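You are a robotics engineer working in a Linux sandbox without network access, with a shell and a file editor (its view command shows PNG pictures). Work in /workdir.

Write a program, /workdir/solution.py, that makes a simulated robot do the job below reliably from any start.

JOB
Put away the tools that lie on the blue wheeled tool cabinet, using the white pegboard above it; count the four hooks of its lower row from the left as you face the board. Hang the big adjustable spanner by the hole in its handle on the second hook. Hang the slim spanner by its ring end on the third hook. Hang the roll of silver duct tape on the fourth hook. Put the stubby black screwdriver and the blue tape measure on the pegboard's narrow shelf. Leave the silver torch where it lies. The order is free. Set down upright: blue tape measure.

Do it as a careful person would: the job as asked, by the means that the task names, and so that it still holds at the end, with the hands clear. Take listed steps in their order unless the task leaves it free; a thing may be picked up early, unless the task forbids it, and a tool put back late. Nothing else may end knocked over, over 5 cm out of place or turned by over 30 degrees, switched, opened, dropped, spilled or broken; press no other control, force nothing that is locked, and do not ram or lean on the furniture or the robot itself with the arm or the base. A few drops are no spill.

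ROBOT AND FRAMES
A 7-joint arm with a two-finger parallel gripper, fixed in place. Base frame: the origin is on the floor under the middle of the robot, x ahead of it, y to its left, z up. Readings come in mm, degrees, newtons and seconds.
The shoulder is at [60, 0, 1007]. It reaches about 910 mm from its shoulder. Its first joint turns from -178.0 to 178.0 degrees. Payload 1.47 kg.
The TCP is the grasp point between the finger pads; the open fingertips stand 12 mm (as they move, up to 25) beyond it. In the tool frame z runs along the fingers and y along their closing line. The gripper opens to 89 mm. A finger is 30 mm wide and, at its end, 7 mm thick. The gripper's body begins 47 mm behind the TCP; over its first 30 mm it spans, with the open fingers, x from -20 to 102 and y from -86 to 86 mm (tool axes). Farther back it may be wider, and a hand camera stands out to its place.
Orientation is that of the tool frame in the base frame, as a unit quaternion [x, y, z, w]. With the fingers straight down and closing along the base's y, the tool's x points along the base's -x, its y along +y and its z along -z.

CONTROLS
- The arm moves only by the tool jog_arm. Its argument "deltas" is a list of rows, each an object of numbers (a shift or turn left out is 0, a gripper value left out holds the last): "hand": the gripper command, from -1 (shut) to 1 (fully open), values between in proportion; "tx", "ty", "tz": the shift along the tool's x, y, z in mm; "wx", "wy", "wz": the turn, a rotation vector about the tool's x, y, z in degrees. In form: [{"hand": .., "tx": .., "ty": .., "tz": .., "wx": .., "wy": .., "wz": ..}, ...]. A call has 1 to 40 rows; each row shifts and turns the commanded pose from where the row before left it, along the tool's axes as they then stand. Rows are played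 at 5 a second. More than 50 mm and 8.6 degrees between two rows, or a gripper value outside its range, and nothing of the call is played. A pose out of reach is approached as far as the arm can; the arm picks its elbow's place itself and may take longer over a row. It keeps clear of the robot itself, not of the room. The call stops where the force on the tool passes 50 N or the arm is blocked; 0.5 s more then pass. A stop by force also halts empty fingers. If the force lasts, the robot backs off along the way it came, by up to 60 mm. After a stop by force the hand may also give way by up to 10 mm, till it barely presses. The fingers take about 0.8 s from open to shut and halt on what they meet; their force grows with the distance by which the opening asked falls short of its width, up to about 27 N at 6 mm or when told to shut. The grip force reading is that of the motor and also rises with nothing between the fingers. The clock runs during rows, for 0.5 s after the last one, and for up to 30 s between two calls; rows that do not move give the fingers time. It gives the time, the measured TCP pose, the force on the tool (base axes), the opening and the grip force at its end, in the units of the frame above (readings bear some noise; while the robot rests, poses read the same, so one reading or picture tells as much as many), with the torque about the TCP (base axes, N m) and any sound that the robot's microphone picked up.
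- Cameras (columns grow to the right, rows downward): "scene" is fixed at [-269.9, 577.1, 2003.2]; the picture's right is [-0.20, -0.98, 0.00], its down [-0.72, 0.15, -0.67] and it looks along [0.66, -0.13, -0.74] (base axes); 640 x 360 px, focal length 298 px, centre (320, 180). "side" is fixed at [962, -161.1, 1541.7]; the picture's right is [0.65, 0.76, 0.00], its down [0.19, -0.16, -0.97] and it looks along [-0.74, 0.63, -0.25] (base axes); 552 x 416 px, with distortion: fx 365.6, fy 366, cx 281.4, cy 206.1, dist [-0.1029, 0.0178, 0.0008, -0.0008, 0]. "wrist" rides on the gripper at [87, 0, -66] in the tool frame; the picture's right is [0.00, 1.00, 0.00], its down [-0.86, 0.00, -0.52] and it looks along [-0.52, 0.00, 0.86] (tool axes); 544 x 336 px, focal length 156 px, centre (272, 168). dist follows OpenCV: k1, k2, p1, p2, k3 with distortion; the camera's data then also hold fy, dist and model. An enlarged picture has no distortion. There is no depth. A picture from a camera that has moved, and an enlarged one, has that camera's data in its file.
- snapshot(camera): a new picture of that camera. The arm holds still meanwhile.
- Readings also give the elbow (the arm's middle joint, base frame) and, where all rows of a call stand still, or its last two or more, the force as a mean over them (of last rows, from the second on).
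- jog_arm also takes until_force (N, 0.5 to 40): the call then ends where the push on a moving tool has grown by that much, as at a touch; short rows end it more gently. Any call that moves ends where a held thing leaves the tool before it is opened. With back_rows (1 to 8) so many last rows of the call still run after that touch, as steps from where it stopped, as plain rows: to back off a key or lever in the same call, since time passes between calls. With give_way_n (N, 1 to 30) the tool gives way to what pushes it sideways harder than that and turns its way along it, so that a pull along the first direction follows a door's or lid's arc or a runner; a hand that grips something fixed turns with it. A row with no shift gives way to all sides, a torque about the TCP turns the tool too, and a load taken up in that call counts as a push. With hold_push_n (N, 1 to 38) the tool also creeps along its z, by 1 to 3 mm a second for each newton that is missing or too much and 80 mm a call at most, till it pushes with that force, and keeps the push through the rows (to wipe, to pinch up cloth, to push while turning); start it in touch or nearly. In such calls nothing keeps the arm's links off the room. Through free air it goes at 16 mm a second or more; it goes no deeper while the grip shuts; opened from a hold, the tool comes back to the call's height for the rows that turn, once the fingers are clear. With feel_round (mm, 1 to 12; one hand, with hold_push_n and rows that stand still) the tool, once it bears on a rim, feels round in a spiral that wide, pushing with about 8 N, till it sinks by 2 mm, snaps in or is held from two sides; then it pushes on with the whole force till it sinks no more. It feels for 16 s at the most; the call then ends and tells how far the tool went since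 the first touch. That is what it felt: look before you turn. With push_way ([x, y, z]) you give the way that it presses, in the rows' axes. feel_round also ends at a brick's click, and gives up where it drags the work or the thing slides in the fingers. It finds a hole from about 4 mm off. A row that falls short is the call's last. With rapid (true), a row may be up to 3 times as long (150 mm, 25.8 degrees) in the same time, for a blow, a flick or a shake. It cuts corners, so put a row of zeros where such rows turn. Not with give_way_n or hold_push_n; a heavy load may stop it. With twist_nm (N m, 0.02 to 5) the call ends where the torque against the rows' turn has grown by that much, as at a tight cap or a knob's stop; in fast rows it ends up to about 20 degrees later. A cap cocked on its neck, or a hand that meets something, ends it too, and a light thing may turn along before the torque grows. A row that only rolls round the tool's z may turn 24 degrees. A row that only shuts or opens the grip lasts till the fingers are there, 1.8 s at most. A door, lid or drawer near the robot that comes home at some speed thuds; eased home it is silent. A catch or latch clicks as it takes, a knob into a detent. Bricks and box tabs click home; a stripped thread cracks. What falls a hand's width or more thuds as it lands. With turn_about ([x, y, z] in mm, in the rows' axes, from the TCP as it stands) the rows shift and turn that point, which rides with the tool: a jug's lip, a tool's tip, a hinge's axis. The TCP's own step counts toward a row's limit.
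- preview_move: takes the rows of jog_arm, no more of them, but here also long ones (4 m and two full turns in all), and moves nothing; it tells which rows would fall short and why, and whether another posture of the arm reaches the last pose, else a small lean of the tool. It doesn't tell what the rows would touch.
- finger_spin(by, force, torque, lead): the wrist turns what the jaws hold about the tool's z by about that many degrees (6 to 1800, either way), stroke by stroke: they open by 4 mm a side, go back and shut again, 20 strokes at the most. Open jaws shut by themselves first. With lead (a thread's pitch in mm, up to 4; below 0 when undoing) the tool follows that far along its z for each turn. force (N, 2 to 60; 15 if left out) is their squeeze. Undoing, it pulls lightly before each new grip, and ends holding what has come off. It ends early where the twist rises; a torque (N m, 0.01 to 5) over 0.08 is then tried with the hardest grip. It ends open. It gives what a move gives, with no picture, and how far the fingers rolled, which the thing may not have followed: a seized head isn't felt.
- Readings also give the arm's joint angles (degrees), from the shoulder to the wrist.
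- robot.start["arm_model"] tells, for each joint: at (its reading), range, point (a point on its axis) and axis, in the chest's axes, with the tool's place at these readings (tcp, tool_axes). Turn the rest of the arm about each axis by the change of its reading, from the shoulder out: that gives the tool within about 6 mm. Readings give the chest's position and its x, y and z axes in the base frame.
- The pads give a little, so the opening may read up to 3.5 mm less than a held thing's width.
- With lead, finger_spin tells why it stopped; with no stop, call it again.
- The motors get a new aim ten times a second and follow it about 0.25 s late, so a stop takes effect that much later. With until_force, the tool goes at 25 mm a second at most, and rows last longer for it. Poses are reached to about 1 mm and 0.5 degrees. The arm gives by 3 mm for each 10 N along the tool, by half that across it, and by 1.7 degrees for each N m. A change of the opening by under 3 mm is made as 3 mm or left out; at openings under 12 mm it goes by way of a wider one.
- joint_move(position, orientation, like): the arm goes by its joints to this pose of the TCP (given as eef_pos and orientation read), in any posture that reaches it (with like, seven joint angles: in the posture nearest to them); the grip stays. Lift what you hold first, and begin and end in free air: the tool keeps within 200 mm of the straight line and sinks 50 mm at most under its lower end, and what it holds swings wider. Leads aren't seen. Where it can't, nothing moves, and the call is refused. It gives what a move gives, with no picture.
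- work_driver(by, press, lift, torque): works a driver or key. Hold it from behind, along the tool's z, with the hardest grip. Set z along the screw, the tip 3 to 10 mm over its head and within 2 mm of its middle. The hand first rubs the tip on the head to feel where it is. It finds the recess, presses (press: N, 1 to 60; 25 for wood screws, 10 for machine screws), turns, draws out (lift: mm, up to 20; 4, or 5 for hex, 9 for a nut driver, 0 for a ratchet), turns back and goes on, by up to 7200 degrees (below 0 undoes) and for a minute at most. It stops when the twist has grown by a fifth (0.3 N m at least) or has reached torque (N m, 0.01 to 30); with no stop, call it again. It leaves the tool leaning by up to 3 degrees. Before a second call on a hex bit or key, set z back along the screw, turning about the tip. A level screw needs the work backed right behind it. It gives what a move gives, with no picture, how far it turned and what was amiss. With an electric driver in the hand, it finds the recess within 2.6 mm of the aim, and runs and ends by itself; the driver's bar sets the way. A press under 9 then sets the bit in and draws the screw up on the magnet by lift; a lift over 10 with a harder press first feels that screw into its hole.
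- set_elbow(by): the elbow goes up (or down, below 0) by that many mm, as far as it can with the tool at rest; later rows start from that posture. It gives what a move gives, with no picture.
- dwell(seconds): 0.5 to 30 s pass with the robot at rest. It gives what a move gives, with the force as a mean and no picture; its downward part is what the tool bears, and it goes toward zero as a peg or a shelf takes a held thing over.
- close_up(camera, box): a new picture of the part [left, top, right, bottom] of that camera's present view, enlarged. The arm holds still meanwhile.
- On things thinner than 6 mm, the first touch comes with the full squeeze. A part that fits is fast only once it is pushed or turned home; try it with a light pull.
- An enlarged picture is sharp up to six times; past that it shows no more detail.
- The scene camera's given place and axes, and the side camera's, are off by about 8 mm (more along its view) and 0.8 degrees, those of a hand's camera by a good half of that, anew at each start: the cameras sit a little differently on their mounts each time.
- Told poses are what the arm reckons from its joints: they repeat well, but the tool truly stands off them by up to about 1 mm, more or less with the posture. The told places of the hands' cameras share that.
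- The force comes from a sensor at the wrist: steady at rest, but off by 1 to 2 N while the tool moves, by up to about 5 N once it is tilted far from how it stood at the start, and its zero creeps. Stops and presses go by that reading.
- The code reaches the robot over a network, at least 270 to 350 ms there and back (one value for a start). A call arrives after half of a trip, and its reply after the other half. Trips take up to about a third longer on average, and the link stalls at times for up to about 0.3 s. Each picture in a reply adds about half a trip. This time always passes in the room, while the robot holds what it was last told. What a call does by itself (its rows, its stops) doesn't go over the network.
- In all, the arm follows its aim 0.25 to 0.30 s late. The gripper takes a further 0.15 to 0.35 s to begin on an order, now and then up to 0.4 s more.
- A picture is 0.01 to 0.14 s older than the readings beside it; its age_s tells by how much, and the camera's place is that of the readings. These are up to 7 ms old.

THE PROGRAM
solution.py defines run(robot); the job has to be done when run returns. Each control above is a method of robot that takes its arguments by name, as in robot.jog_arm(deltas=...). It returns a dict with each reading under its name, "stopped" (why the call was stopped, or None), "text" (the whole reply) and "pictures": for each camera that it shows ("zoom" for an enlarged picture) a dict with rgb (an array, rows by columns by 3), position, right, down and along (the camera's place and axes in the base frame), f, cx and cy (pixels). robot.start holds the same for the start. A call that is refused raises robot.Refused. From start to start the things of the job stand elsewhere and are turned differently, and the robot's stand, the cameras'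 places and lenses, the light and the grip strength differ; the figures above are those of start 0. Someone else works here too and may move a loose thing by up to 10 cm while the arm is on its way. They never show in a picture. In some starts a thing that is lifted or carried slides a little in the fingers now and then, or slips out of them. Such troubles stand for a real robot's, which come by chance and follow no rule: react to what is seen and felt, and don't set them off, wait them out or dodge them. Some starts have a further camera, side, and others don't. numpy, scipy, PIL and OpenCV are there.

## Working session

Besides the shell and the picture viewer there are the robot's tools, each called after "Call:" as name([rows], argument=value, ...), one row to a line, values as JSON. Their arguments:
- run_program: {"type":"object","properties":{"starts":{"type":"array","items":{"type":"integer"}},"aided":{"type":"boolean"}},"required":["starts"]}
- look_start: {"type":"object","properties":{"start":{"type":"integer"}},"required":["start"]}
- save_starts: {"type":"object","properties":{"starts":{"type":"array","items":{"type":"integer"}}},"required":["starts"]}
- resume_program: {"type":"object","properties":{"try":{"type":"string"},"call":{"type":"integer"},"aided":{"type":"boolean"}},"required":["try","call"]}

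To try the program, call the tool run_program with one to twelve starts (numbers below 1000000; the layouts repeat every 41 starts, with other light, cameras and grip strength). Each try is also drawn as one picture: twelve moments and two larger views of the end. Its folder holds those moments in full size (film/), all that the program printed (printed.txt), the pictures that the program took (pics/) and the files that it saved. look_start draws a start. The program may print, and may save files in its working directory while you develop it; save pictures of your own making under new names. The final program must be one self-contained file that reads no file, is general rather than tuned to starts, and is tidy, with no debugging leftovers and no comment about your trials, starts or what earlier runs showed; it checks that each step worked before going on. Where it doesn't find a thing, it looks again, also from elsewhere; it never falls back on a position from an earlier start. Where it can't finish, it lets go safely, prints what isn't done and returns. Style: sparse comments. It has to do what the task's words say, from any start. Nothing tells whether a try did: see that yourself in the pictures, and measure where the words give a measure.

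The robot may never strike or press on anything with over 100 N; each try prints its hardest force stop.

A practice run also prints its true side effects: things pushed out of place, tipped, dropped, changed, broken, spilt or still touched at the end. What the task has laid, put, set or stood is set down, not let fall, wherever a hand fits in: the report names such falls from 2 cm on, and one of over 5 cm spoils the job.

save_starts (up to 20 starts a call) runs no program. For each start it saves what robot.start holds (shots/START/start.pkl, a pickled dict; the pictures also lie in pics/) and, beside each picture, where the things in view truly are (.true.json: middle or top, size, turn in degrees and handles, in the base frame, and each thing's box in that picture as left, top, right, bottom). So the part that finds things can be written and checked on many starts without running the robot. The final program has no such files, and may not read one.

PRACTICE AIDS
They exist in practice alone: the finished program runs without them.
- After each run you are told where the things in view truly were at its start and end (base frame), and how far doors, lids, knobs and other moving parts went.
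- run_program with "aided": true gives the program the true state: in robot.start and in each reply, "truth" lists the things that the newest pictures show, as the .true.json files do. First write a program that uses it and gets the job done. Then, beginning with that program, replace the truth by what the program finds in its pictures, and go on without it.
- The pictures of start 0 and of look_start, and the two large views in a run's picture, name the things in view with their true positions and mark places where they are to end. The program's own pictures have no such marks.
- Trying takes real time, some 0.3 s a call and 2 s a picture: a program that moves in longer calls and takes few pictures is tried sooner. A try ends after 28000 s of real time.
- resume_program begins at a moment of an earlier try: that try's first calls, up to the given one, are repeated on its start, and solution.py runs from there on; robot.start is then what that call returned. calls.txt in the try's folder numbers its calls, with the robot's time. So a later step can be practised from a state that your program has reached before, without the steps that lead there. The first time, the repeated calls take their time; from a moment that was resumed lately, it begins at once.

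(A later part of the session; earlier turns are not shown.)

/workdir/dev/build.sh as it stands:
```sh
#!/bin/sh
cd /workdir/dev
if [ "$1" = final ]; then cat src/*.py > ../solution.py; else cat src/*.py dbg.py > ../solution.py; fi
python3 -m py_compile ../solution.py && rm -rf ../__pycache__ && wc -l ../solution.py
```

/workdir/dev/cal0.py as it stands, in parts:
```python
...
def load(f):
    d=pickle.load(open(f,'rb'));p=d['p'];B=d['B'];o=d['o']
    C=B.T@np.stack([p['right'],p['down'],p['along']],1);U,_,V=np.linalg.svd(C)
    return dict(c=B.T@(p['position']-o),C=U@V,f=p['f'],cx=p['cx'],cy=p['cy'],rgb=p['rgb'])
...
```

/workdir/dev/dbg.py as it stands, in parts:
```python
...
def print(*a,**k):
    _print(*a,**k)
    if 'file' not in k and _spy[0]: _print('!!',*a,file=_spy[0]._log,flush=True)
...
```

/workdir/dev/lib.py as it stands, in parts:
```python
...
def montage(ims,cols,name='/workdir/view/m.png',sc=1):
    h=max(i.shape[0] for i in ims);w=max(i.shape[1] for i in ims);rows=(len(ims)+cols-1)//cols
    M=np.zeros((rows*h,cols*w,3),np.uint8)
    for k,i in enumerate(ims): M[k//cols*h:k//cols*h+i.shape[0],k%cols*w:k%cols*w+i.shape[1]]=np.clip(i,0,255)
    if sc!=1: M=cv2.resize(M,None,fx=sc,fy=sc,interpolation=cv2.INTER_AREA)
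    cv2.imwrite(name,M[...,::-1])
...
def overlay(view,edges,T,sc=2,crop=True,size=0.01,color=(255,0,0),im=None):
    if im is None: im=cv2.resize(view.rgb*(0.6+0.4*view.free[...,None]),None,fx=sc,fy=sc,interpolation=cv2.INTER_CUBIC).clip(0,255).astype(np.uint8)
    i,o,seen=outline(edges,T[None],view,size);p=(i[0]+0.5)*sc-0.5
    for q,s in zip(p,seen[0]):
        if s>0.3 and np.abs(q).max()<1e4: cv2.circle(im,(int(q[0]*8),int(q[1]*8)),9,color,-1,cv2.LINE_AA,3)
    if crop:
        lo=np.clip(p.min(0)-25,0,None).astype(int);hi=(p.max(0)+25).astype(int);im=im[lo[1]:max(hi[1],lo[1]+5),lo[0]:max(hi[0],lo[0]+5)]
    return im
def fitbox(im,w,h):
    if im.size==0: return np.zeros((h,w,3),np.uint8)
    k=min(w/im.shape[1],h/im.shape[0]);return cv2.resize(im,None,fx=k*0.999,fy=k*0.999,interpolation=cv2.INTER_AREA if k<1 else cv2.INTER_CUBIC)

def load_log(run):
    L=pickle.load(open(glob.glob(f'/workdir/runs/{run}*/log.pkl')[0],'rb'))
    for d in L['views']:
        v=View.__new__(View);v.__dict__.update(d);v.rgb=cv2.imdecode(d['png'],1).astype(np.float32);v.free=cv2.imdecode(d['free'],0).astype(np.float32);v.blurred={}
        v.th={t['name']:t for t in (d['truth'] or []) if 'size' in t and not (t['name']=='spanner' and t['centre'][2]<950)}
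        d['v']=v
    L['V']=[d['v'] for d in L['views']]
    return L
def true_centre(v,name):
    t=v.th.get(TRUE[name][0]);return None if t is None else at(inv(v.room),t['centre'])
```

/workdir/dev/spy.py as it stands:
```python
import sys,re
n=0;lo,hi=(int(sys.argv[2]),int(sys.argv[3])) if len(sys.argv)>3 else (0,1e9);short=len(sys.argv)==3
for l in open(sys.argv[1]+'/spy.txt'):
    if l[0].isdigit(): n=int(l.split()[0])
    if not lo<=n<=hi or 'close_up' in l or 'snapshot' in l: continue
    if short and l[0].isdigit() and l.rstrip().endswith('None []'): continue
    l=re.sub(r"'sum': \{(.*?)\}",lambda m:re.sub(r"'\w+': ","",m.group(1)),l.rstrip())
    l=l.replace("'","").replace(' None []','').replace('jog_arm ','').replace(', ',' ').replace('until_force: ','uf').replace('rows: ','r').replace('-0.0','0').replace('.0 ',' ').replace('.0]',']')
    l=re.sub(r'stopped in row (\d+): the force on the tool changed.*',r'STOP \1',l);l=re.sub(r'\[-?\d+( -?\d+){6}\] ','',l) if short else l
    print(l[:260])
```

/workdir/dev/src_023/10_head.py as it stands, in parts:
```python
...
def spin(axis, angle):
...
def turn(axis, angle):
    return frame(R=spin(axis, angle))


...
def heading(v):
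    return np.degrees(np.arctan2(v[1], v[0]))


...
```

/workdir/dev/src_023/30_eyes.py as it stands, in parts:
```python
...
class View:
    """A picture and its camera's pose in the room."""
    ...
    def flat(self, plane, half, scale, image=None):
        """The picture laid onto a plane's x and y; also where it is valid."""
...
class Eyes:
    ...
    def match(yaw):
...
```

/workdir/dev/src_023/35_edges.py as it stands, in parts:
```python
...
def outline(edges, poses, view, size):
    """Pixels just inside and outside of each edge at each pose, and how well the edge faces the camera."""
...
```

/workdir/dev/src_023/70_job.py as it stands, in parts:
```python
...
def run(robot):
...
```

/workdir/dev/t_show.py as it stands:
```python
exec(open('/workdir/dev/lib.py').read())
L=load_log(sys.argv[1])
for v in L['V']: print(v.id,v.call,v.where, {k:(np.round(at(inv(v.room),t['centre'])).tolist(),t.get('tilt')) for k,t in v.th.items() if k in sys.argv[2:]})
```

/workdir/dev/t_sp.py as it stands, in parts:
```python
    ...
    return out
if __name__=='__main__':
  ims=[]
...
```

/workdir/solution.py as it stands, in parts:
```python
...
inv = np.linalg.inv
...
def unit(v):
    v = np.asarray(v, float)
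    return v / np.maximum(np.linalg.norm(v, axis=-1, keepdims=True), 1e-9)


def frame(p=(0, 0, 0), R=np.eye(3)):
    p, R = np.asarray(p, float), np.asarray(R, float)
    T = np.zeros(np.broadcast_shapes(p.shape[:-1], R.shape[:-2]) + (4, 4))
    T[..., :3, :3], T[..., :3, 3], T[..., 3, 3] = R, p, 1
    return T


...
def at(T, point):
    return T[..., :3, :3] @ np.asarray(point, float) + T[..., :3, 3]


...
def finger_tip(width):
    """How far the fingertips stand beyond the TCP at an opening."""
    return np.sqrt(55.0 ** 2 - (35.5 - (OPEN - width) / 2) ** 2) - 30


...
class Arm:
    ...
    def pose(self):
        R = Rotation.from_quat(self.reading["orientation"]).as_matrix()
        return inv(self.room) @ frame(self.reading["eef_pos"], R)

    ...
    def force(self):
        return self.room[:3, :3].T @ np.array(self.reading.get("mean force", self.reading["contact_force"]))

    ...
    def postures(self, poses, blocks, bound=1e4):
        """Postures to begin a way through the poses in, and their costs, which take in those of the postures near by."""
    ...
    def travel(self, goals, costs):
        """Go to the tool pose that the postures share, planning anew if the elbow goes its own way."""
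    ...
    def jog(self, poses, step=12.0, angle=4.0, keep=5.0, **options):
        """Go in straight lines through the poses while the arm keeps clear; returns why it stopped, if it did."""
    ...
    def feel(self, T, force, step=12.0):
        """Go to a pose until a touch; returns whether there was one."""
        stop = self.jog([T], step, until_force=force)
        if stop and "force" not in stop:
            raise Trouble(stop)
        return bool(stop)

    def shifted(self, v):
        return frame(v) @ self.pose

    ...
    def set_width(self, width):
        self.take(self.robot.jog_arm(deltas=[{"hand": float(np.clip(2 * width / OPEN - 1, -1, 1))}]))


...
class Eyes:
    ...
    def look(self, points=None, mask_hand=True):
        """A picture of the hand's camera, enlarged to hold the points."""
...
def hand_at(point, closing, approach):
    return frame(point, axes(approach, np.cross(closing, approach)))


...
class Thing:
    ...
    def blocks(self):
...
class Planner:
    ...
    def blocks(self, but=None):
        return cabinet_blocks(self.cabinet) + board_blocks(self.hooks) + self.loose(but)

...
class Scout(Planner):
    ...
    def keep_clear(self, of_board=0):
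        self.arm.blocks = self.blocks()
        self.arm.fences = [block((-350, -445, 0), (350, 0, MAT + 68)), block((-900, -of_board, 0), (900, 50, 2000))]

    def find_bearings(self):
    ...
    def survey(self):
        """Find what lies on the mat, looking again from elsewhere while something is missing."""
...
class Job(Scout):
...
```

View /workdir/view/m.png

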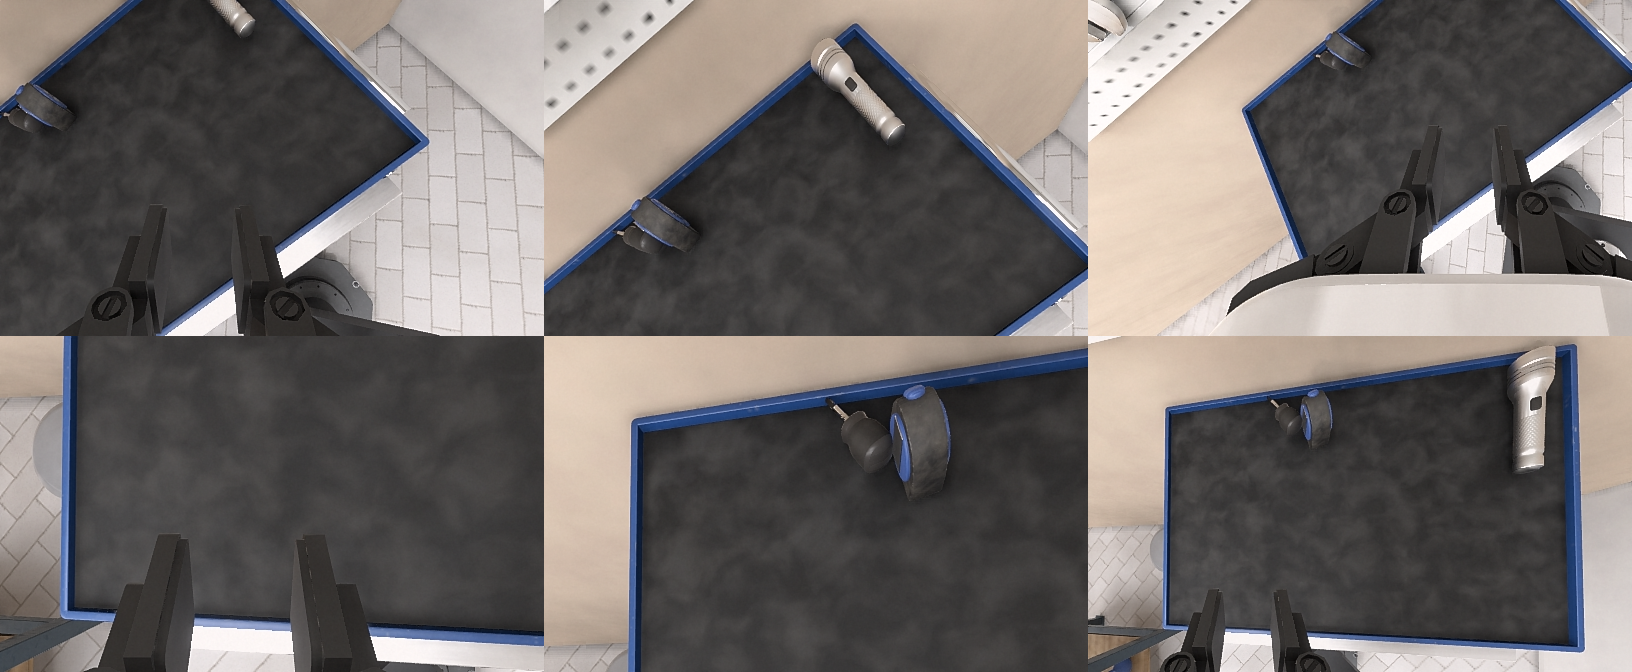

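```bash
cd /workdir/dev; cat > t_falls.py <<'E'
import glob,re,sys,numpy as np
rows=[];n=0;withs=0
for f in sorted(glob.glob('/workdir/runs/0[12]*/spy.txt')):
    L=open(f).read().split('\n');last=None;k=0;run=f.split('/')[3]
    if int(run[:3])<15: continue
    n+=1
    for i,l in enumerate(L):
        m=re.match(r'\d+ (\S+) .*-> ([\d.]+) \[(.*?)\]',l)
        if m: last=(m.group(1),np.array(eval(m.group(3))))
        if l.startswith('!!') and 'slipped' in l:
            name=l[3:].split(':')[0];k+=1;land=None
            for l2 in L[i+1:]:
                if l2.startswith('# search '+name): land=l2[len('# search '+name):];break
                if l2.startswith('# move'): break
            rows.append((name,run,last[0],last[1].round().astype(int).tolist(),land))
    withs+=k>0
print(n,'runs',withs,'with slips',len(rows),'slips')
for r in sorted(rows):
    if r[3][2]>1130: print(r[0][:6],r[1].replace('_start','/'),r[2][:12],r[3],re.sub(r'\.\d(?=[,\]])','',r[4] or ''))
import collections
print(collections.Counter((r[0],r[3][2]>1130) for r in rows))
E
python3 t_falls.py
```

```text
54 runs 31 with slips 75 slips
adjust 019/9 thread<hang [-114, -273, 1379]  0.84 [-114, -164, 964] -92 [0, 0, 1]
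adjust 020/0 ease_along<h [-114, -130, 1337]  0.06 [259, -132, 964] 92 [0, 0, 1]
adjust 020/17 thread<hang [-115, -171, 1394]  0.04 [-85, -233, 964] -102 [0, 0, 1]
adjust 021/21 back_out<del [-111, -195, 1424] 
adjust 021/29 thread<hang [-112, -221, 1421]  0.90 [-118, -8, 964] -91 [0, 0, 1]
adjust 022/21 travel<prese [116, -288, 1183]  0.84 [50, -337, 964] 30 [0, 0, 1]
adjust 023/34 ease_along<h [-116, -144, 1354]  0.11 [-56, -11, 964] -104 [0, 0, 1]
adjust 023/35 travel<prese [-196, -245, 1346]  0.22 [-276, -159, 964] 131 [0, 0, 1]
screwd 020/26 travel<prese [3, -231, 1170]  0.64 [-43, -172, 976] 37 [0, 0, 1]
screwd 021/24 travel<prese [107, -207, 1267]  0.68 [-7, -133, 976] 24 [0, 0, 1]
screwd 023/33 travel<prese [-41, -191, 1197]  0.68 [-83, -45, 976] 128 [0, 0, 1]
slim s 017/11 thread<hang [113, -202, 1432]  0.90 [115, -95, 964] -90 [0, 0, 1]
slim s 017/11 travel<prese [115, -225, 1143]  0.89 [106, -140, 964] -90 [0, 0, 1]
slim s 017/13 travel<prese [18, -284, 1226]  0.80 [21, -205, 964] -115 [0, 0, 1]
slim s 017/6 back_out<del [120, -95, 1359] 
slim s 019/15 thread<hang [113, -202, 1432]  0.94 [113, -111, 964] -90 [0, 0, 1]
slim s 020/17 travel<prese [0, -296, 1230]  0.91 [-34, -214, 964] -86 [0, 0, 1]
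slim s 020/20 travel<prese [46, -283, 1217]  0.90 [25, -202, 964] -94 [0, 0, 1]
slim s 020/21 thread<hang [112, -225, 1411]  0.92 [115, -142, 964] -89 [0, 0, 1]
slim s 020/26 thread<hang [114, -191, 1437]  0.65 [136, 10, 964] -94 [0, 0, 1]
slim s 021/24 travel<prese [-29, -280, 1143]  0.92 [-73, -208, 964] -57 [0, 0, 1]
slim s 023/24 thread<hang_ [114, -210, 1423]  0.93 [126, -100, 964] -89 [0, 0, 1]
slim s 023/24 thread<hang_ [115, -227, 1409]  0.93 [112, -138, 964] -90 [0, 0, 1]
slim s 023/24 travel<prese [90, -288, 1258]  0.94 [79, -195, 964] -87 [0, 0, 1]
slim s 023/24 travel<prese [96, -259, 1204]  0.92 [96, -163, 964] -89 [0, 0, 1]
slim s 023/24 travel<prese [114, -333, 1329]  0.88 [117, -271, 964] -89 [0, 0, 1]
slim s 023/33 travel<prese [-1, -293, 1174]  0.92 [58, -315, 964] 170 [0, 0, 1]
tape m 020/21 travel<prese [-224, -215, 1220]  0.67 [-218, -190, 993] -50 [0, 0, 1]
tape m 021/17 travel<prese [-249, -180, 1200]  0.52 [-199, -135, 993] 140 [0, 0, 1]
tape m 021/21 travel<prese [-200, -143, 1320]  0.60 [-311, -146, 978] 124 [0, -1, 0]
tape m 021/34 back_out<del [-205, -104, 1338]  0.26 [314, -393, 993] -136 [0, 0, 1]
tape m 022/21 travel<prese [-199, -144, 1319]  0.61 [-291, -202, 978] -46 [0, 1, 0]
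tape m 022/21 travel<prese [-199, -144, 1328]  0.73 [-240, -106, 993] -45 [0, 0, 1]
tape m 023/36 travel<prese [-23, -280, 1132]  0.61 [-34, -214, 978] -166 [0, 1, 0]
tape m 023/36 travel<prese [200, -147, 1323]  0.65 [183, -149, 993] -87 [0, 0, 1]
Counter({('slim spanner', True): 16, ('tape measure', False): 15, ('screwdriver', False): 11, ('slim spanner', False): 9, ('adjustable spanner', True): 8, ('tape measure', True): 8, ('adjustable spanner', False): 4, ('screwdriver', True): 3, ('duct tape', False): 1})
```

```bash
cd /workdir/dev; ./build.sh; cat >> ../solution.py <<'E'

def _work(self):
    self.find_bearings();self.survey();arm=self.arm
    def tell(tag):
        v=self.eyes.look()
        print(tag,{t['name']:(at(inv(arm.room),t['centre']).round().tolist(),t['yaw']) for t in _spy[0]._truth if 'size' in t and t['name'] in('spanner','adjustable spanner','stubby screwdriver') and t['centre'][2]>950})
    for thing,x,top,lean in ((self.things[1],82,4,0),(self.things[0],101,4,20),(self.things[5],2,17,20),(self.things[1],82,4,35),(self.things[0],160,10,0)):
        self.survey()
        spot=at(thing.pose,(x,0,top));way=unit((np.array([0,-230,0])-spot)*(1,1,0))
        a=np.radians(lean)
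        hand=frame(spot)@hand_at((0,0,0),-X,(0,np.sin(a),-np.cos(a)))
        hand=hand@frame((15*np.sign(hand[2,0])*(lean>0),0,-finger_tip(0)))
        arm.set_width(0);self.keep_clear()
        up=frame(80*Z)@hand
        arm.travel(*arm.postures([up,hand],self.blocks()))
        tell('before '+thing.name)
        arm.jog([frame(15*Z)@hand],until_force=6)
        print('touch',arm.feel(frame(-8*Z)@hand,3,2),(arm.pose-hand)[:3,3].round(1),arm.force.round(1))
        print(arm.jog([arm.shifted(40*way)],step=3,hold_push_n=8,push_way=(-arm.pose[2,:3]).tolist()),(arm.pose-hand)[:3,3].round(1),arm.force.round(1),way.round(2))
        arm.jog([up])
        tell('after')
Job.work=_work
E
```

```text
1817 ../solution.py
```

Call:
run_program(starts=[3], aided=true)

```text
start 3: the program ran to its end; ended at 265 s after 116 calls; force stops 0; side effects: none; picture: runs/024_start3/film.png
truly, at the start (base frame, mm): stubby screwdriver middle [126.0, -465.0, 976.0], turned 140.0 degrees; pegboard shelf top [479.0, -549.0, 1228.0], turned -135.0 degrees; tape measure middle [439.0, -612.0, 993.0], turned 29.0 degrees; adjustable spanner middle [266.0, -387.0, 968.0], turned -36.0 degrees; bottom second pegboard hook top [559.0, -468.0, 1423.0], turned -135.0 degrees; spanner middle [355.0, -304.0, 964.0], turned 159.0 degrees; bottom third pegboard hook top [397.0, -629.0, 1423.0], turned -135.0 degrees; duct tape middle [657.0, -341.0, 984.0], turned -141.0 degrees; bottom right pegboard hook top [213.0, -804.0, 1423.0], turned -135.0 degrees
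truly, at the end (base frame, mm): stubby screwdriver middle [143.0, -430.0, 976.0], turned 118.0 degrees; pegboard shelf top [479.0, -549.0, 1228.0], turned -135.0 degrees; tape measure middle [439.0, -612.0, 993.0], turned 29.0 degrees; adjustable spanner middle [289.0, -372.0, 968.0], turned -33.0 degrees; bottom second pegboard hook top [559.0, -468.0, 1423.0], turned -135.0 degrees; spanner middle [366.0, -382.0, 964.0], turned 153.0 degrees; bottom third pegboard hook top [397.0, -629.0, 1423.0], turned -135.0 degrees; duct tape middle [657.0, -341.0, 984.0], turned -141.0 degrees; bottom right pegboard hook top [213.0, -804.0, 1423.0], turned -135.0 degrees; top tool cabinet drawer middle [296.0, -367.0, 872.0], slid to 0.0 (shut 0.0, open 375.0); torch middle [263.0, -716.0, 982.0], turned -45.0 degrees; second tool cabinet drawer middle [296.0, -367.0, 779.0], slid to 0.0 (shut 0.0, open 375.0); third tool cabinet drawer middle [296.0, -367.0, 685.0], slid to 0.0 (shut 0.0, open 375.0)
truly, parts that move: top tool cabinet drawer slides from 0 (shut) to 375 (open) mm: 0 at the start, 0 to 0 on the way, 0 at the end; second tool cabinet drawer slides from 0 (shut) to 375 (open) mm: 0 at the start, 0 to 0 on the way, 0 at the end; third tool cabinet drawer slides from 0 (shut) to 375 (open) mm: 0 at the start, 0 to 0 on the way, 0 at the end; fourth tool cabinet drawer slides from 0 (shut) to 375 (open) mm: 0 at the start, 0 to 0 on the way, 0 at the end
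before slim spanner {'stubby screwdriver': ([189.0, -358.0, 976.0], 140.0), 'adjustable spanner': ([35.0, -314.0, 968.0], -36.0), 'spanner': ([-87.0, -310.0, 964.0], 159.0)}
touch False [-0.2 -0.2 -7.1] [ 0.1 -0.1  0.7]
None [26.6 27.8 -7.9] [-2.9 -4.2  8.8] [ 0.7   0.71 -0.  ]
after {'stubby screwdriver': ([189.0, -358.0, 976.0], 140.0), 'adjustable spanner': ([35.0, -314.0, 968.0], -36.0), 'spanner': ([-51.0, -257.0, 964.0], 162.0)}
before adjustable spanner {'stubby screwdriver': ([189.0, -358.0, 976.0], 140.0), 'adjustable spanner': ([35.0, -314.0, 968.0], -36.0), 'spanner': ([-51.0, -257.0, 964.0], 162.0)}
touch True [0.5 0.1 1.6] [-0.1  0.1  1.9]
None [-16.1  37.    1.7] [ 1.1 -2.1  7.5] [-0.41  0.91 -0.  ]
after {'stubby screwdriver': ([189.0, -358.0, 976.0], 140.0), 'adjustable spanner': ([19.0, -277.0, 968.0], -36.0), 'spanner': ([-51.0, -257.0, 964.0], 162.0)}
before screwdriver {'stubby screwdriver': ([189.0, -358.0, 976.0], 140.0), 'adjustable spanner': ([19.0, -277.0, 968.0], -36.0), 'spanner': ([-51.0, -257.0, 964.0], 162.0)}
touch True [ 0.5  0.8 -2. ] [-0.1 -0.3  1.8]
None [-34.6  20.6  -1. ] [-1.8 -0.3  6. ] [-0.88  0.48 -0.  ]
after {'stubby screwdriver': ([152.0, -371.0, 976.0], 118.0), 'adjustable spanner': ([19.0, -277.0, 968.0], -36.0), 'spanner': ([-51.0, -257.0, 964.0], 162.0)}
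before slim spanner {'stubby screwdriver': ([152.0, -371.0, 976.0], 118.0), 'adjustable spanner': ([19.0, -277.0, 968.0], -36.0), 'spanner': ([-51.0, -257.0, 964.0], 162.0)}
touch True [ 0.6  0.  -1.9] [-0.7 -0.1  1.6]
None [33.1 21.8 -2.3] [-1.8 -1.8  7.7] [ 0.83  0.55 -0.  ]
after {'stubby screwdriver': ([152.0, -371.0, 976.0], 118.0), 'adjustable spanner': ([24.0, -275.0, 968.0], -34.0), 'spanner': ([-18.0, -236.0, 964.0], 152.0)}
before adjustable spanner {'stubby screwdriver': ([152.0, -371.0, 976.0], 118.0), 'adjustable spanner': ([24.0, -275.0, 968.0], -34.0), 'spanner': ([-18.0, -236.0, 964.0], 152.0)}
touch True [-0.1  0.1 -0.4] [-0.2 -0.5  1.8]
None [-17.8 -33.5  -0.8] [1.9 2.2 7.1] [-0.5  -0.87 -0.  ]
after {'stubby screwdriver': ([152.0, -371.0, 976.0], 118.0), 'adjustable spanner': ([8.0, -309.0, 968.0], -33.0), 'spanner': ([-39.0, -247.0, 964.0], 153.0)}
Not done: screwdriver, tape measure, duct tape, adjustable spanner, slim spanner
```

```bash
cd /workdir/dev; python3 spy.py ../runs/024_start3 s | grep -E "^(# search)" | head -7; python3 t_show.py 024_start3 spanner | sed -n '6,22p' | cut -c1-150; python3 spy.py ../runs/023_start34 s | grep -E "^(!!|# (move|search))" | cut -c1-200
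```

```text
# search adjustable spanner 0.83 [49.2 -404.2 964.5] 99 [0 0 1]
# search slim spanner 0.90 [-117.2 -240.1 964] -66 [0 0 1]
# search duct tape 0.66 [-273.7 -69.7 984] 64 [0 0 1]
# search torch 0.73 [269.4 -80.8 982] 89 [0 0 1]
# search tape measure 0.71 [71.3 -32.1 993.5] 165 [0 0 1]
# search screwdriver 0.75 [188.2 -332 976.5] -88 [0 0 1]
# search slim spanner 0.92 [-84.8 -188.9 964] -64 [0 0 1]
5 17 ('', 'find_board<find_bearings') {'spanner': ([-70.0, -299.0, 964.0], 1)}
6 19 ('', 'mat_views<survey') {'spanner': ([-87.0, -310.0, 964.0], 1)}
7 20 ('', 'mat_views<survey') {'spanner': ([-87.0, -310.0, 964.0], 1)}
8 21 ('', 'mat_views<survey') {'spanner': ([-87.0, -310.0, 964.0], 1)}
9 23 ('', 'mat_views<survey') {'spanner': ([-87.0, -310.0, 964.0], 1)}
10 24 ('', 'mat_views<survey') {'spanner': ([-87.0, -310.0, 964.0], 1)}
11 25 ('', 'mat_views<survey') {'spanner': ([-87.0, -310.0, 964.0], 1)}
12 27 ('slim spanner', 'mat_views<survey') {'spanner': ([-87.0, -310.0, 964.0], 1)}
13 28 ('slim spanner', 'mat_views<survey') {'spanner': ([-87.0, -310.0, 964.0], 1)}
14 29 ('slim spanner', 'mat_views<survey') {'spanner': ([-87.0, -310.0, 964.0], 1)}
15 31 ('slim spanner', 'mat_views<survey') {'spanner': ([-87.0, -310.0, 964.0], 1)}
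16 32 ('slim spanner', 'mat_views<survey') {'spanner': ([-87.0, -310.0, 964.0], 1)}
17 33 ('slim spanner', 'mat_views<survey') {'spanner': ([-87.0, -310.0, 964.0], 1)}
18 38 ('slim spanner', 'tell') {'spanner': ([-87.0, -310.0, 964.0], 1)}
19 43 ('slim spanner', 'tell') {'spanner': ([-51.0, -257.0, 964.0], 1)}
20 46 ('adjustable spanner', 'mat_views<survey') {'spanner': ([-51.0, -257.0, 964.0], 1)}
21 47 ('adjustable spanner', 'mat_views<survey') {'spanner': ([-51.0, -257.0, 964.0], 1)}
# search adjustable spanner 0.89 [35.9 -183.4 964.5] -90 [0 0 1]
# search slim spanner 0.87 [-89.4 -409.1 964] 78 [0 0 1]
# search duct tape 0.71 [-264.5 -131.2 984] -156 [0 0 1]
# search torch 0.81 [235.2 -102.9 982] 90 [0 0 1]
# search tape measure 0.74 [-66.1 -20.9 993.5] -148 [0 0 1]
# search screwdriver 0.69 [167.2 -266.7 976.5] 120 [0 0 1]
# move screwdriver 261  grip z [0.87 0 -0.5] w 35 62 goal [-23 -65 1244] 10s
# move tape measure 353 turning grip z [0 -0.87 -0.5] w 71 88.9 goal [120 -279 994] 19s
!! tape measure: it slipped out of the fingers
# search tape measure 0.56 [-51 -50.7 978] -6 [0 -1 0]
# move duct tape 186  grip z [-0.15 09 -0.98] w 22 48 goal [368 -56 1389] 39s
# move adjustable spanner 108  grip z [-0.34 0 -0.94] w 22 44 goal [-114 -65 1422] 18s
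!! adjustable spanner: it is not between the fingers
# search adjustable spanner 0.89 [100.3 -201.7 964.5] -86 [0 0 1]
# search tape measure 0.54 [-52.3 -47.7 978] 91 [0 1 0]
# move adjustable spanner 111  grip z [-0.34 0 -0.94] w 22 44 goal [-114 -65 1422] 10s
!! adjustable spanner: the hooks tip missed the hole
!! adjustable spanner: it slipped out of the fingers
# search adjustable spanner 0.11 [-56 -11.8 964.5] -104 [0 0 1]
# search tape measure 0.59 [-52.9 -48.2 978] 112 [0 -1 0]
# search adjustable spanner 0.04 [-65.4 -273.5 964.5] -93 [0 0 1]
# move slim spanner 168  grip z [-0.34 0 -0.94] w 13 35 goal [114 -54 1422] 12s
# move tape measure 2080 turning grip z [0.64 0.77 0] w 68 88.9 goal [0 -238 978] 4s
!! tape measure: it is not where it was seen
# search tape measure 0.59 [-52.7 -48.3 978] 114 [0 -1 0]
# move tape measure 422 turning grip z [0 0.34 -0.94] w 71 88.9 goal [0 -239 994] 10s
!! tape measure: there is no room for the fingers
# move tape measure 2080 turning grip z [0.64 0.77 0] w 68 88.9 goal [0 -239 978] 4s
!! tape measure: it is not where it was seen
# search tape measure 0.58 [-52.3 -50 978] 85 [0 1 0]
# move tape measure 2080 turning grip z [0.77 -0.64 0] w 68 88.9 goal [0 -239 978] 4s
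!! tape measure: it is not where it was seen
# search tape measure 0.57 [-52.5 -48 978] 86 [0 1 0]
# move tape measure 2080 turning grip z [0.77 -0.64 0] w 68 88.9 goal [0 -239 978] 4s
!! tape measure: it is not where it was seen
# search tape measure 0.56 [-52.9 -48.2 978] 112 [0 -1 0]
# move tape measure 593 turning grip z [0 0.34 -0.94] w 71 88.9 goal [0 -239 994] 7s
!! tape measure: there is no room for the fingers
# move tape measure 2080 turning grip z [0.64 0.77 0] w 68 88.9 goal [0 -239 978] 3s
!! tape measure: it is not between the fingers
# search tape measure 0.58 [-52.2 -49.6 978] 84 [0 1 0]
# move tape measure 2080 turning grip z [0.77 -0.64 0] w 68 88.9 goal [0 -239 978] 4s
!! tape measure: it is not where it was seen
# search tape measure 0.56 [-52.8 -49.5 978] 86 [0 1 0]
# move tape measure 2080 turning grip z [0.77 -0.64 0] w 68 88.9 goal [-1 -239 978] 4s
!! tape measure: it is not where it was seen
# search tape measure 0.56 [-53.8 -48.4 978] 96 [0 1 0]
# move tape measure 2080 turning grip z [0.64 -0.77 0] w 68 88.9 goal [-1 -239 978] 3s
!! tape measure: it cannot go there as it is held
# search tape measure 0.56 [-11.4 -219.5 978] 92 [0 1 0]
# move tape measure 327 turning grip z [0 -0.77 -0.64] w 71 88.9 goal [-1 -238 994] 26s
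!! tape measure: it slipped out of the fingers
# search tape measure 0.53 [-11.6 -219 978] 90 [0 1 0]
# move tape measure 327 turning grip z [0 -0.64 -0.77] w 71 88.9 goal [0 -238 994] 25s
# move tape measure 332 turning grip z [0 -0.71 -0.71] w 71 88.9 goal [0 -238 994] 25s
!! tape measure: it slipped out of the fingers
# search tape measure 0.55 [-1.3 -206.8 978] 8 [0 1 0]
# move tape measure 332 turning grip z [0 -0.87 -0.5] w 71 88.9 goal [0 -238 994] 28s
# move tape measure 289  grip z [-0.77 0 -0.64] w 30 60 goal [35 -47 1262] 3s
!! All five tools are put away.
```

```bash
cd /workdir/dev; cat > t_tm.py <<'E'
exec(open('/workdir/dev/lib.py').read())
ims=[]
for run in sys.argv[1:]:
    L=load_log(run);k=0
    for n,f in enumerate(L['fits']):
        if f['where'][0]=='tape measure' and ('confirm<' in f['where'][1]) and abs(f['start'][2,2])<0.5:
            v=L['V'][f['views'][0]];t=v.th.get('tape measure');k+=1
            print(run,n,v.id,f"{f['score']:.2f}",f['pose'][:3,3].round(),round(heading(f['pose'][:,0])),f['pose'][2,1].round(),'true',true_centre(v,'tape measure').round(),t['size'],t['yaw'],t['tilt'],round(heading(v.room[:,0])))
            if k in (1,2,5,8,10,11): 
                a=overlay(v,f['edges'],f['pose'],2,True);b=overlay(v,f['edges'][:1],f['pose'],2,False)
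                i,o,s=outline(f['edges'],f['pose'][None],v,0.01);p=i[0]*2;lo=np.clip(p.min(0)-45,0,None).astype(int);hi=(p.max(0)+45).astype(int)
                im=overlay(v,f['edges'],f['pose'],2,False)
                ims+=[fitbox((b[lo[1]:hi[1],lo[0]:hi[0]]/255)**0.7*255,380,380),fitbox((im[lo[1]:hi[1],lo[0]:hi[0]]/255)**0.7*255,380,380)]
montage(ims,4)
E
python3 t_tm.py 023_start34 023_start36
```

```text
023_start34 117 65 0.42 [-52. -53. 978.] 110 -1.0 true [-54. -50. 976.] [72.0, 32.0, 67.0] 61.0 90 -135
023_start34 130 72 0.47 [-54. -47. 978.] 104 -1.0 true [-54. -50. 976.] [72.0, 32.0, 67.0] 61.0 90 -135
023_start34 131 74 0.41 [-49. -52. 978.] 102 -1.0 true [-54. -50. 976.] [72.0, 32.0, 67.0] 61.0 90 -135
023_start34 144 81 0.38 [-54. -49. 978.] 96 1.0 true [-54. -50. 976.] [72.0, 32.0, 67.0] 61.0 90 -135
023_start34 157 88 0.36 [-54. -49. 978.] 97 1.0 true [-54. -50. 976.] [72.0, 32.0, 67.0] 61.0 90 -135
023_start34 170 95 0.48 [-53. -47. 978.] 101 -1.0 true [-54. -50. 976.] [72.0, 32.0, 67.0] 61.0 90 -135
023_start34 171 97 0.42 [-49. -51. 978.] 98 -1.0 true [-54. -50. 976.] [72.0, 32.0, 67.0] 61.0 90 -135
023_start34 186 105 0.34 [-54. -46. 978.] 95 1.0 true [-54. -50. 976.] [72.0, 32.0, 67.0] 61.0 90 -135
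023_start34 199 112 0.35 [-54. -47. 978.] 95 1.0 true [-54. -50. 976.] [72.0, 32.0, 67.0] 61.0 90 -135
023_start34 212 119 0.42 [-54. -54. 978.] 104 1.0 true [-54. -50. 976.] [72.0, 32.0, 67.0] 61.0 90 -135
023_start34 231 129 0.53 [  -7. -219.  978.] 89 1.0 true [ -12. -220.  976.] [72.0, 32.0, 67.0] -43.0 90 -135
023_start34 245 137 0.45 [ -13. -219.  978.] 91 1.0 true [ -13. -220.  976.] [72.0, 32.0, 67.0] -47.0 90 -135
023_start34 258 142 0.56 [   0. -200.  978.] 1 1.0 true [  -1. -200.  976.] [72.0, 32.0, 67.0] -134.0 90 -135
023_start34 272 150 0.54 [  -1. -211.  978.] 9 1.0 true [  -4. -207.  976.] [72.0, 32.0, 67.0] -127.0 90 -135
023_start36 172 96 0.51 [ -33. -213.  978.] -163 1.0 true [ -34. -213.  976.] [72.0, 32.0, 67.0] 148.0 90 -45
023_start36 180 99 0.53 [   0. -237.  978.] 15 1.0 true [  -0. -237.  976.] [72.0, 32.0, 67.0] -31.0 90 -45
023_start36 194 104 0.52 [   1. -238.  978.] 16 1.0 true [  -0. -237.  976.] [72.0, 32.0, 67.0] -30.0 90 -45
023_start36 207 108 0.55 [   0. -238.  978.] 17 1.0 true [  -1. -238.  976.] [72.0, 32.0, 67.0] -29.0 90 -45
023_start36 229 119 0.55 [   2. -238.  978.] 17 1.0 true [   0. -238.  976.] [72.0, 32.0, 67.0] -28.0 90 -45
```

View /workdir/view/m.png

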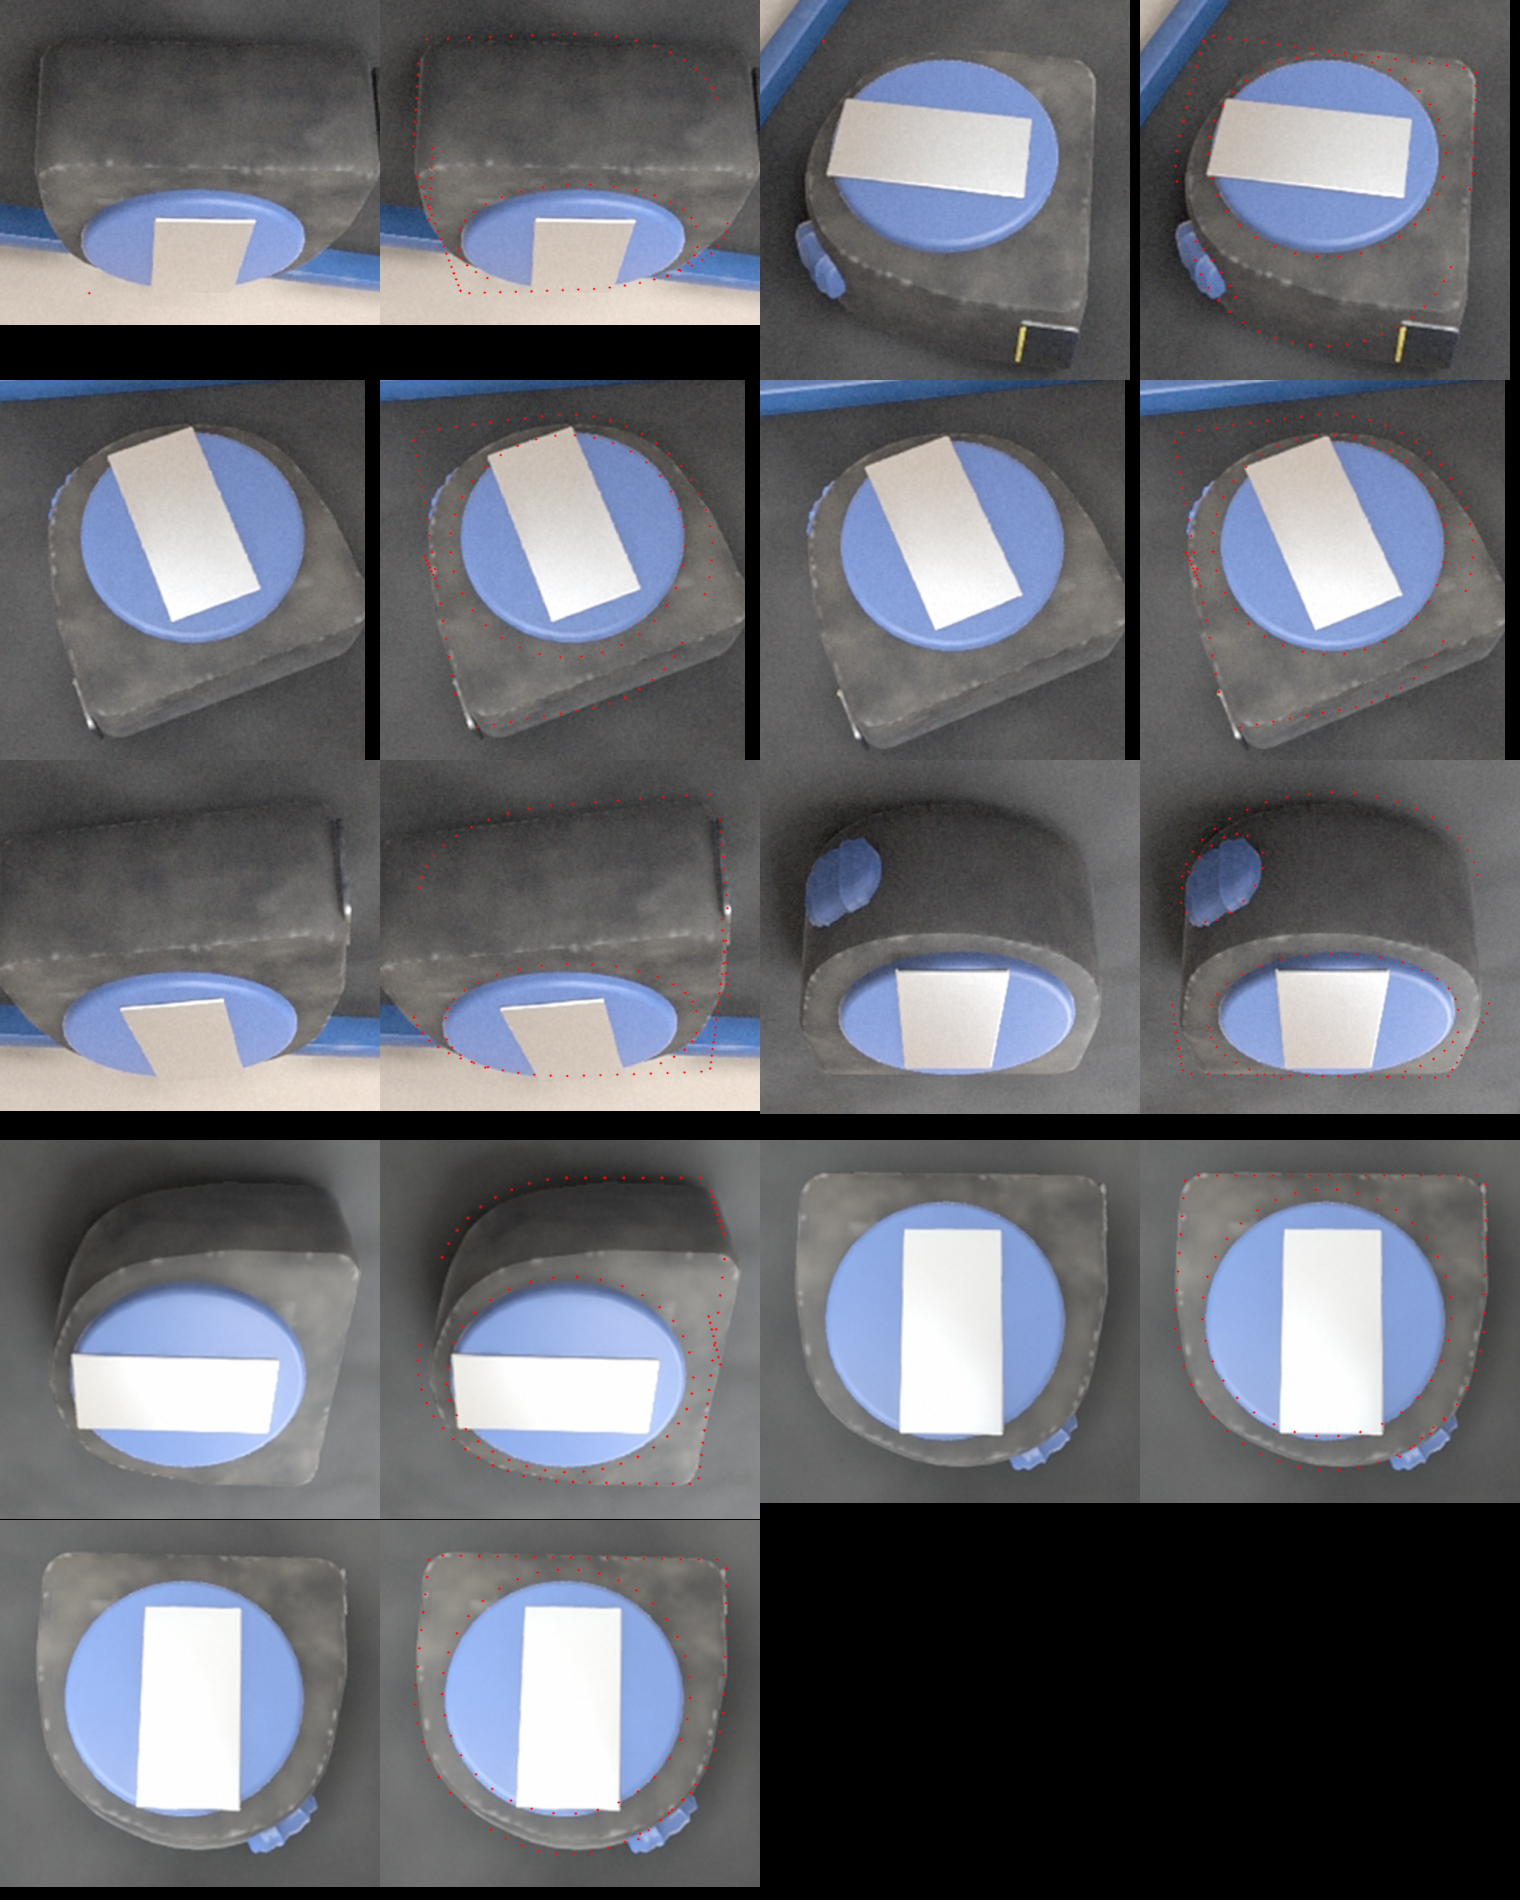

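```bash
cd /workdir/dev; cat > t_tm2.py <<'E'
exec(open('/workdir/dev/lib.py').read())
D=[]
for run in sorted(glob.glob('/workdir/runs/02[0-3]_*/log.pkl')):
    run=run.split('/')[3];L=pickle.load(open(f'/workdir/runs/{run}/log.pkl','rb'))
    for d in L['views']:
        t=[t for t in d['truth'] or [] if t['name']=='tape measure' and 'size' in t]
        if not t or t[0]['centre'][2]>996: continue
        t=t[0]
        if t['tilt']>80 or (d['where'][0]=='tape measure' and 'close_look<confirm' in d['where'][1]):
            d['run']=run;d['t']=t;d['truth']=None;D.append(d)
pickle.dump(D,open('tm_views.pkl','wb'))
import collections
print(collections.Counter((d['run'],d['t']['tilt']>80,tuple(d['t']['centre']),d['t']['yaw']) for d in D if d['t']['tilt']>80), len(D))
print([d['t'] for d in D if d['t']['tilt']>80][0])
E
python3 t_tm2.py | cut -c1-2500
```

```text
Counter({('023_start34', True, (587.0, -441.0, 976.0), 61.0): 102, ('021_start21', True, (839.0, -48.0, 983.0), 168.0): 67, ('022_start21', True, (791.0, -24.0, 976.0), 176.0): 53, ('022_start21', True, (631.0, -298.0, 976.0), 159.0): 9, ('023_start34', True, (438.0, -349.0, 976.0), -47.0): 9, ('023_start34', True, (440.0, -365.0, 976.0), -127.0): 9, ('022_start21', True, (575.0, -186.0, 976.0), 124.0): 8, ('022_start21', True, (544.0, -218.0, 976.0), 78.0): 8, ('023_start34', True, (437.0, -350.0, 976.0), -43.0): 8, ('023_start36', True, (338.0, 527.0, 976.0), 148.0): 8, ('023_start36', True, (345.0, 485.0, 976.0), -28.0): 8, ('022_start21', True, (553.0, -202.0, 976.0), 69.0): 3, ('023_start36', True, (345.0, 486.0, 976.0), -31.0): 3, ('023_start36', True, (344.0, 486.0, 976.0), -29.0): 3, ('022_start21', True, (557.0, -202.0, 976.0), -113.0): 2, ('023_start34', True, (443.0, -372.0, 976.0), -134.0): 2, ('023_start36',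 True, (345.0, 486.0, 976.0), -30.0): 2}) 371
{'name': 'tape measure', 'centre': [839.0, -48.0, 983.0], 'size': [72.0, 32.0, 67.0], 'yaw': 168.0, 'tilt': 83, 'foot_top_z': [960.0, 1006.0]}
```

```bash
cd /workdir/dev; cat > t_tm3.py <<'E'
exec(open('/workdir/dev/lib.py').read())
D=pickle.load(open('tm_views.pkl','rb'))
def mk(d):
    v=View.__new__(View);v.__dict__.update(d);v.rgb=cv2.imdecode(d['png'],1).astype(np.float32);v.free=cv2.imdecode(d['free'],0).astype(np.float32);v.blurred={};return v
if __name__=='__main__':
  ims=[]
  for n,d in enumerate(D):
    t=d['t']
    if t['tilt']<88 or 'close_look<confirm' not in d['where'][1] or d['where'][0]!='tape measure': continue
    v=mk(d);T=inv(v.room)@frame(t['centre'],spin(2,t['yaw']))
    e=at(inv(T),v.eye);print(n,d['run'],e.round())
    im=v.flat(T@frame((0,0,16))@turn(0,180),(50,50),0.3)[0];im=((im/255)**0.7*255).astype(np.uint8).copy()
    for k in range(-40,41,10):
        p=int((k+50)/0.3)
        for j in range(-40,41,10): cv2.circle(im,(p,int((j+50)/0.3)),1,(255,0,0) if k or j else (0,255,0),-1)
    cv2.putText(im,f'{n} {e.round()}',(3,14),0,0.45,(0,255,0),1);ims.append(im)
  montage(ims[:20],5)
E
python3 t_tm3.py | tr '\n' ';'
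```

```text
155 022_start21 [-32.  -3. 190.];158 022_start21 [   6. -147.   92.];166 022_start21 [ 22.   1. 207.];175 022_start21 [  2.  43. 206.];177 022_start21 [  0.  24. 206.];186 022_start21 [  0.  28. 206.];243 023_start34 [-15. 174.  93.];250 023_start34 [120.  15. 195.];252 023_start34 [  1. 175.  93.];259 023_start34 [ 26.  69. 205.];266 023_start34 [ 24.  69. 204.];273 023_start34 [122.  11. 195.];275 023_start34 [ 10. 173.  95.];283 023_start34 [ 28.  69. 206.];290 023_start34 [ 26.  69. 205.];297 023_start34 [ 26. 172.  94.];306 023_start34 [   4. -147.   93.];314 023_start34 [  0. -45. 205.];317 023_start34 [ -2. -26. 205.];325 023_start34 [   5. -135.  112.];344 023_start36 [-111.   -4.  146.];346 023_start36 [ -4. -30. 205.];349 023_start36 [ -2. -30. 205.];351 023_start36 [ -1. -43. 205.];360 023_start36 [  0. -44. 206.];
```

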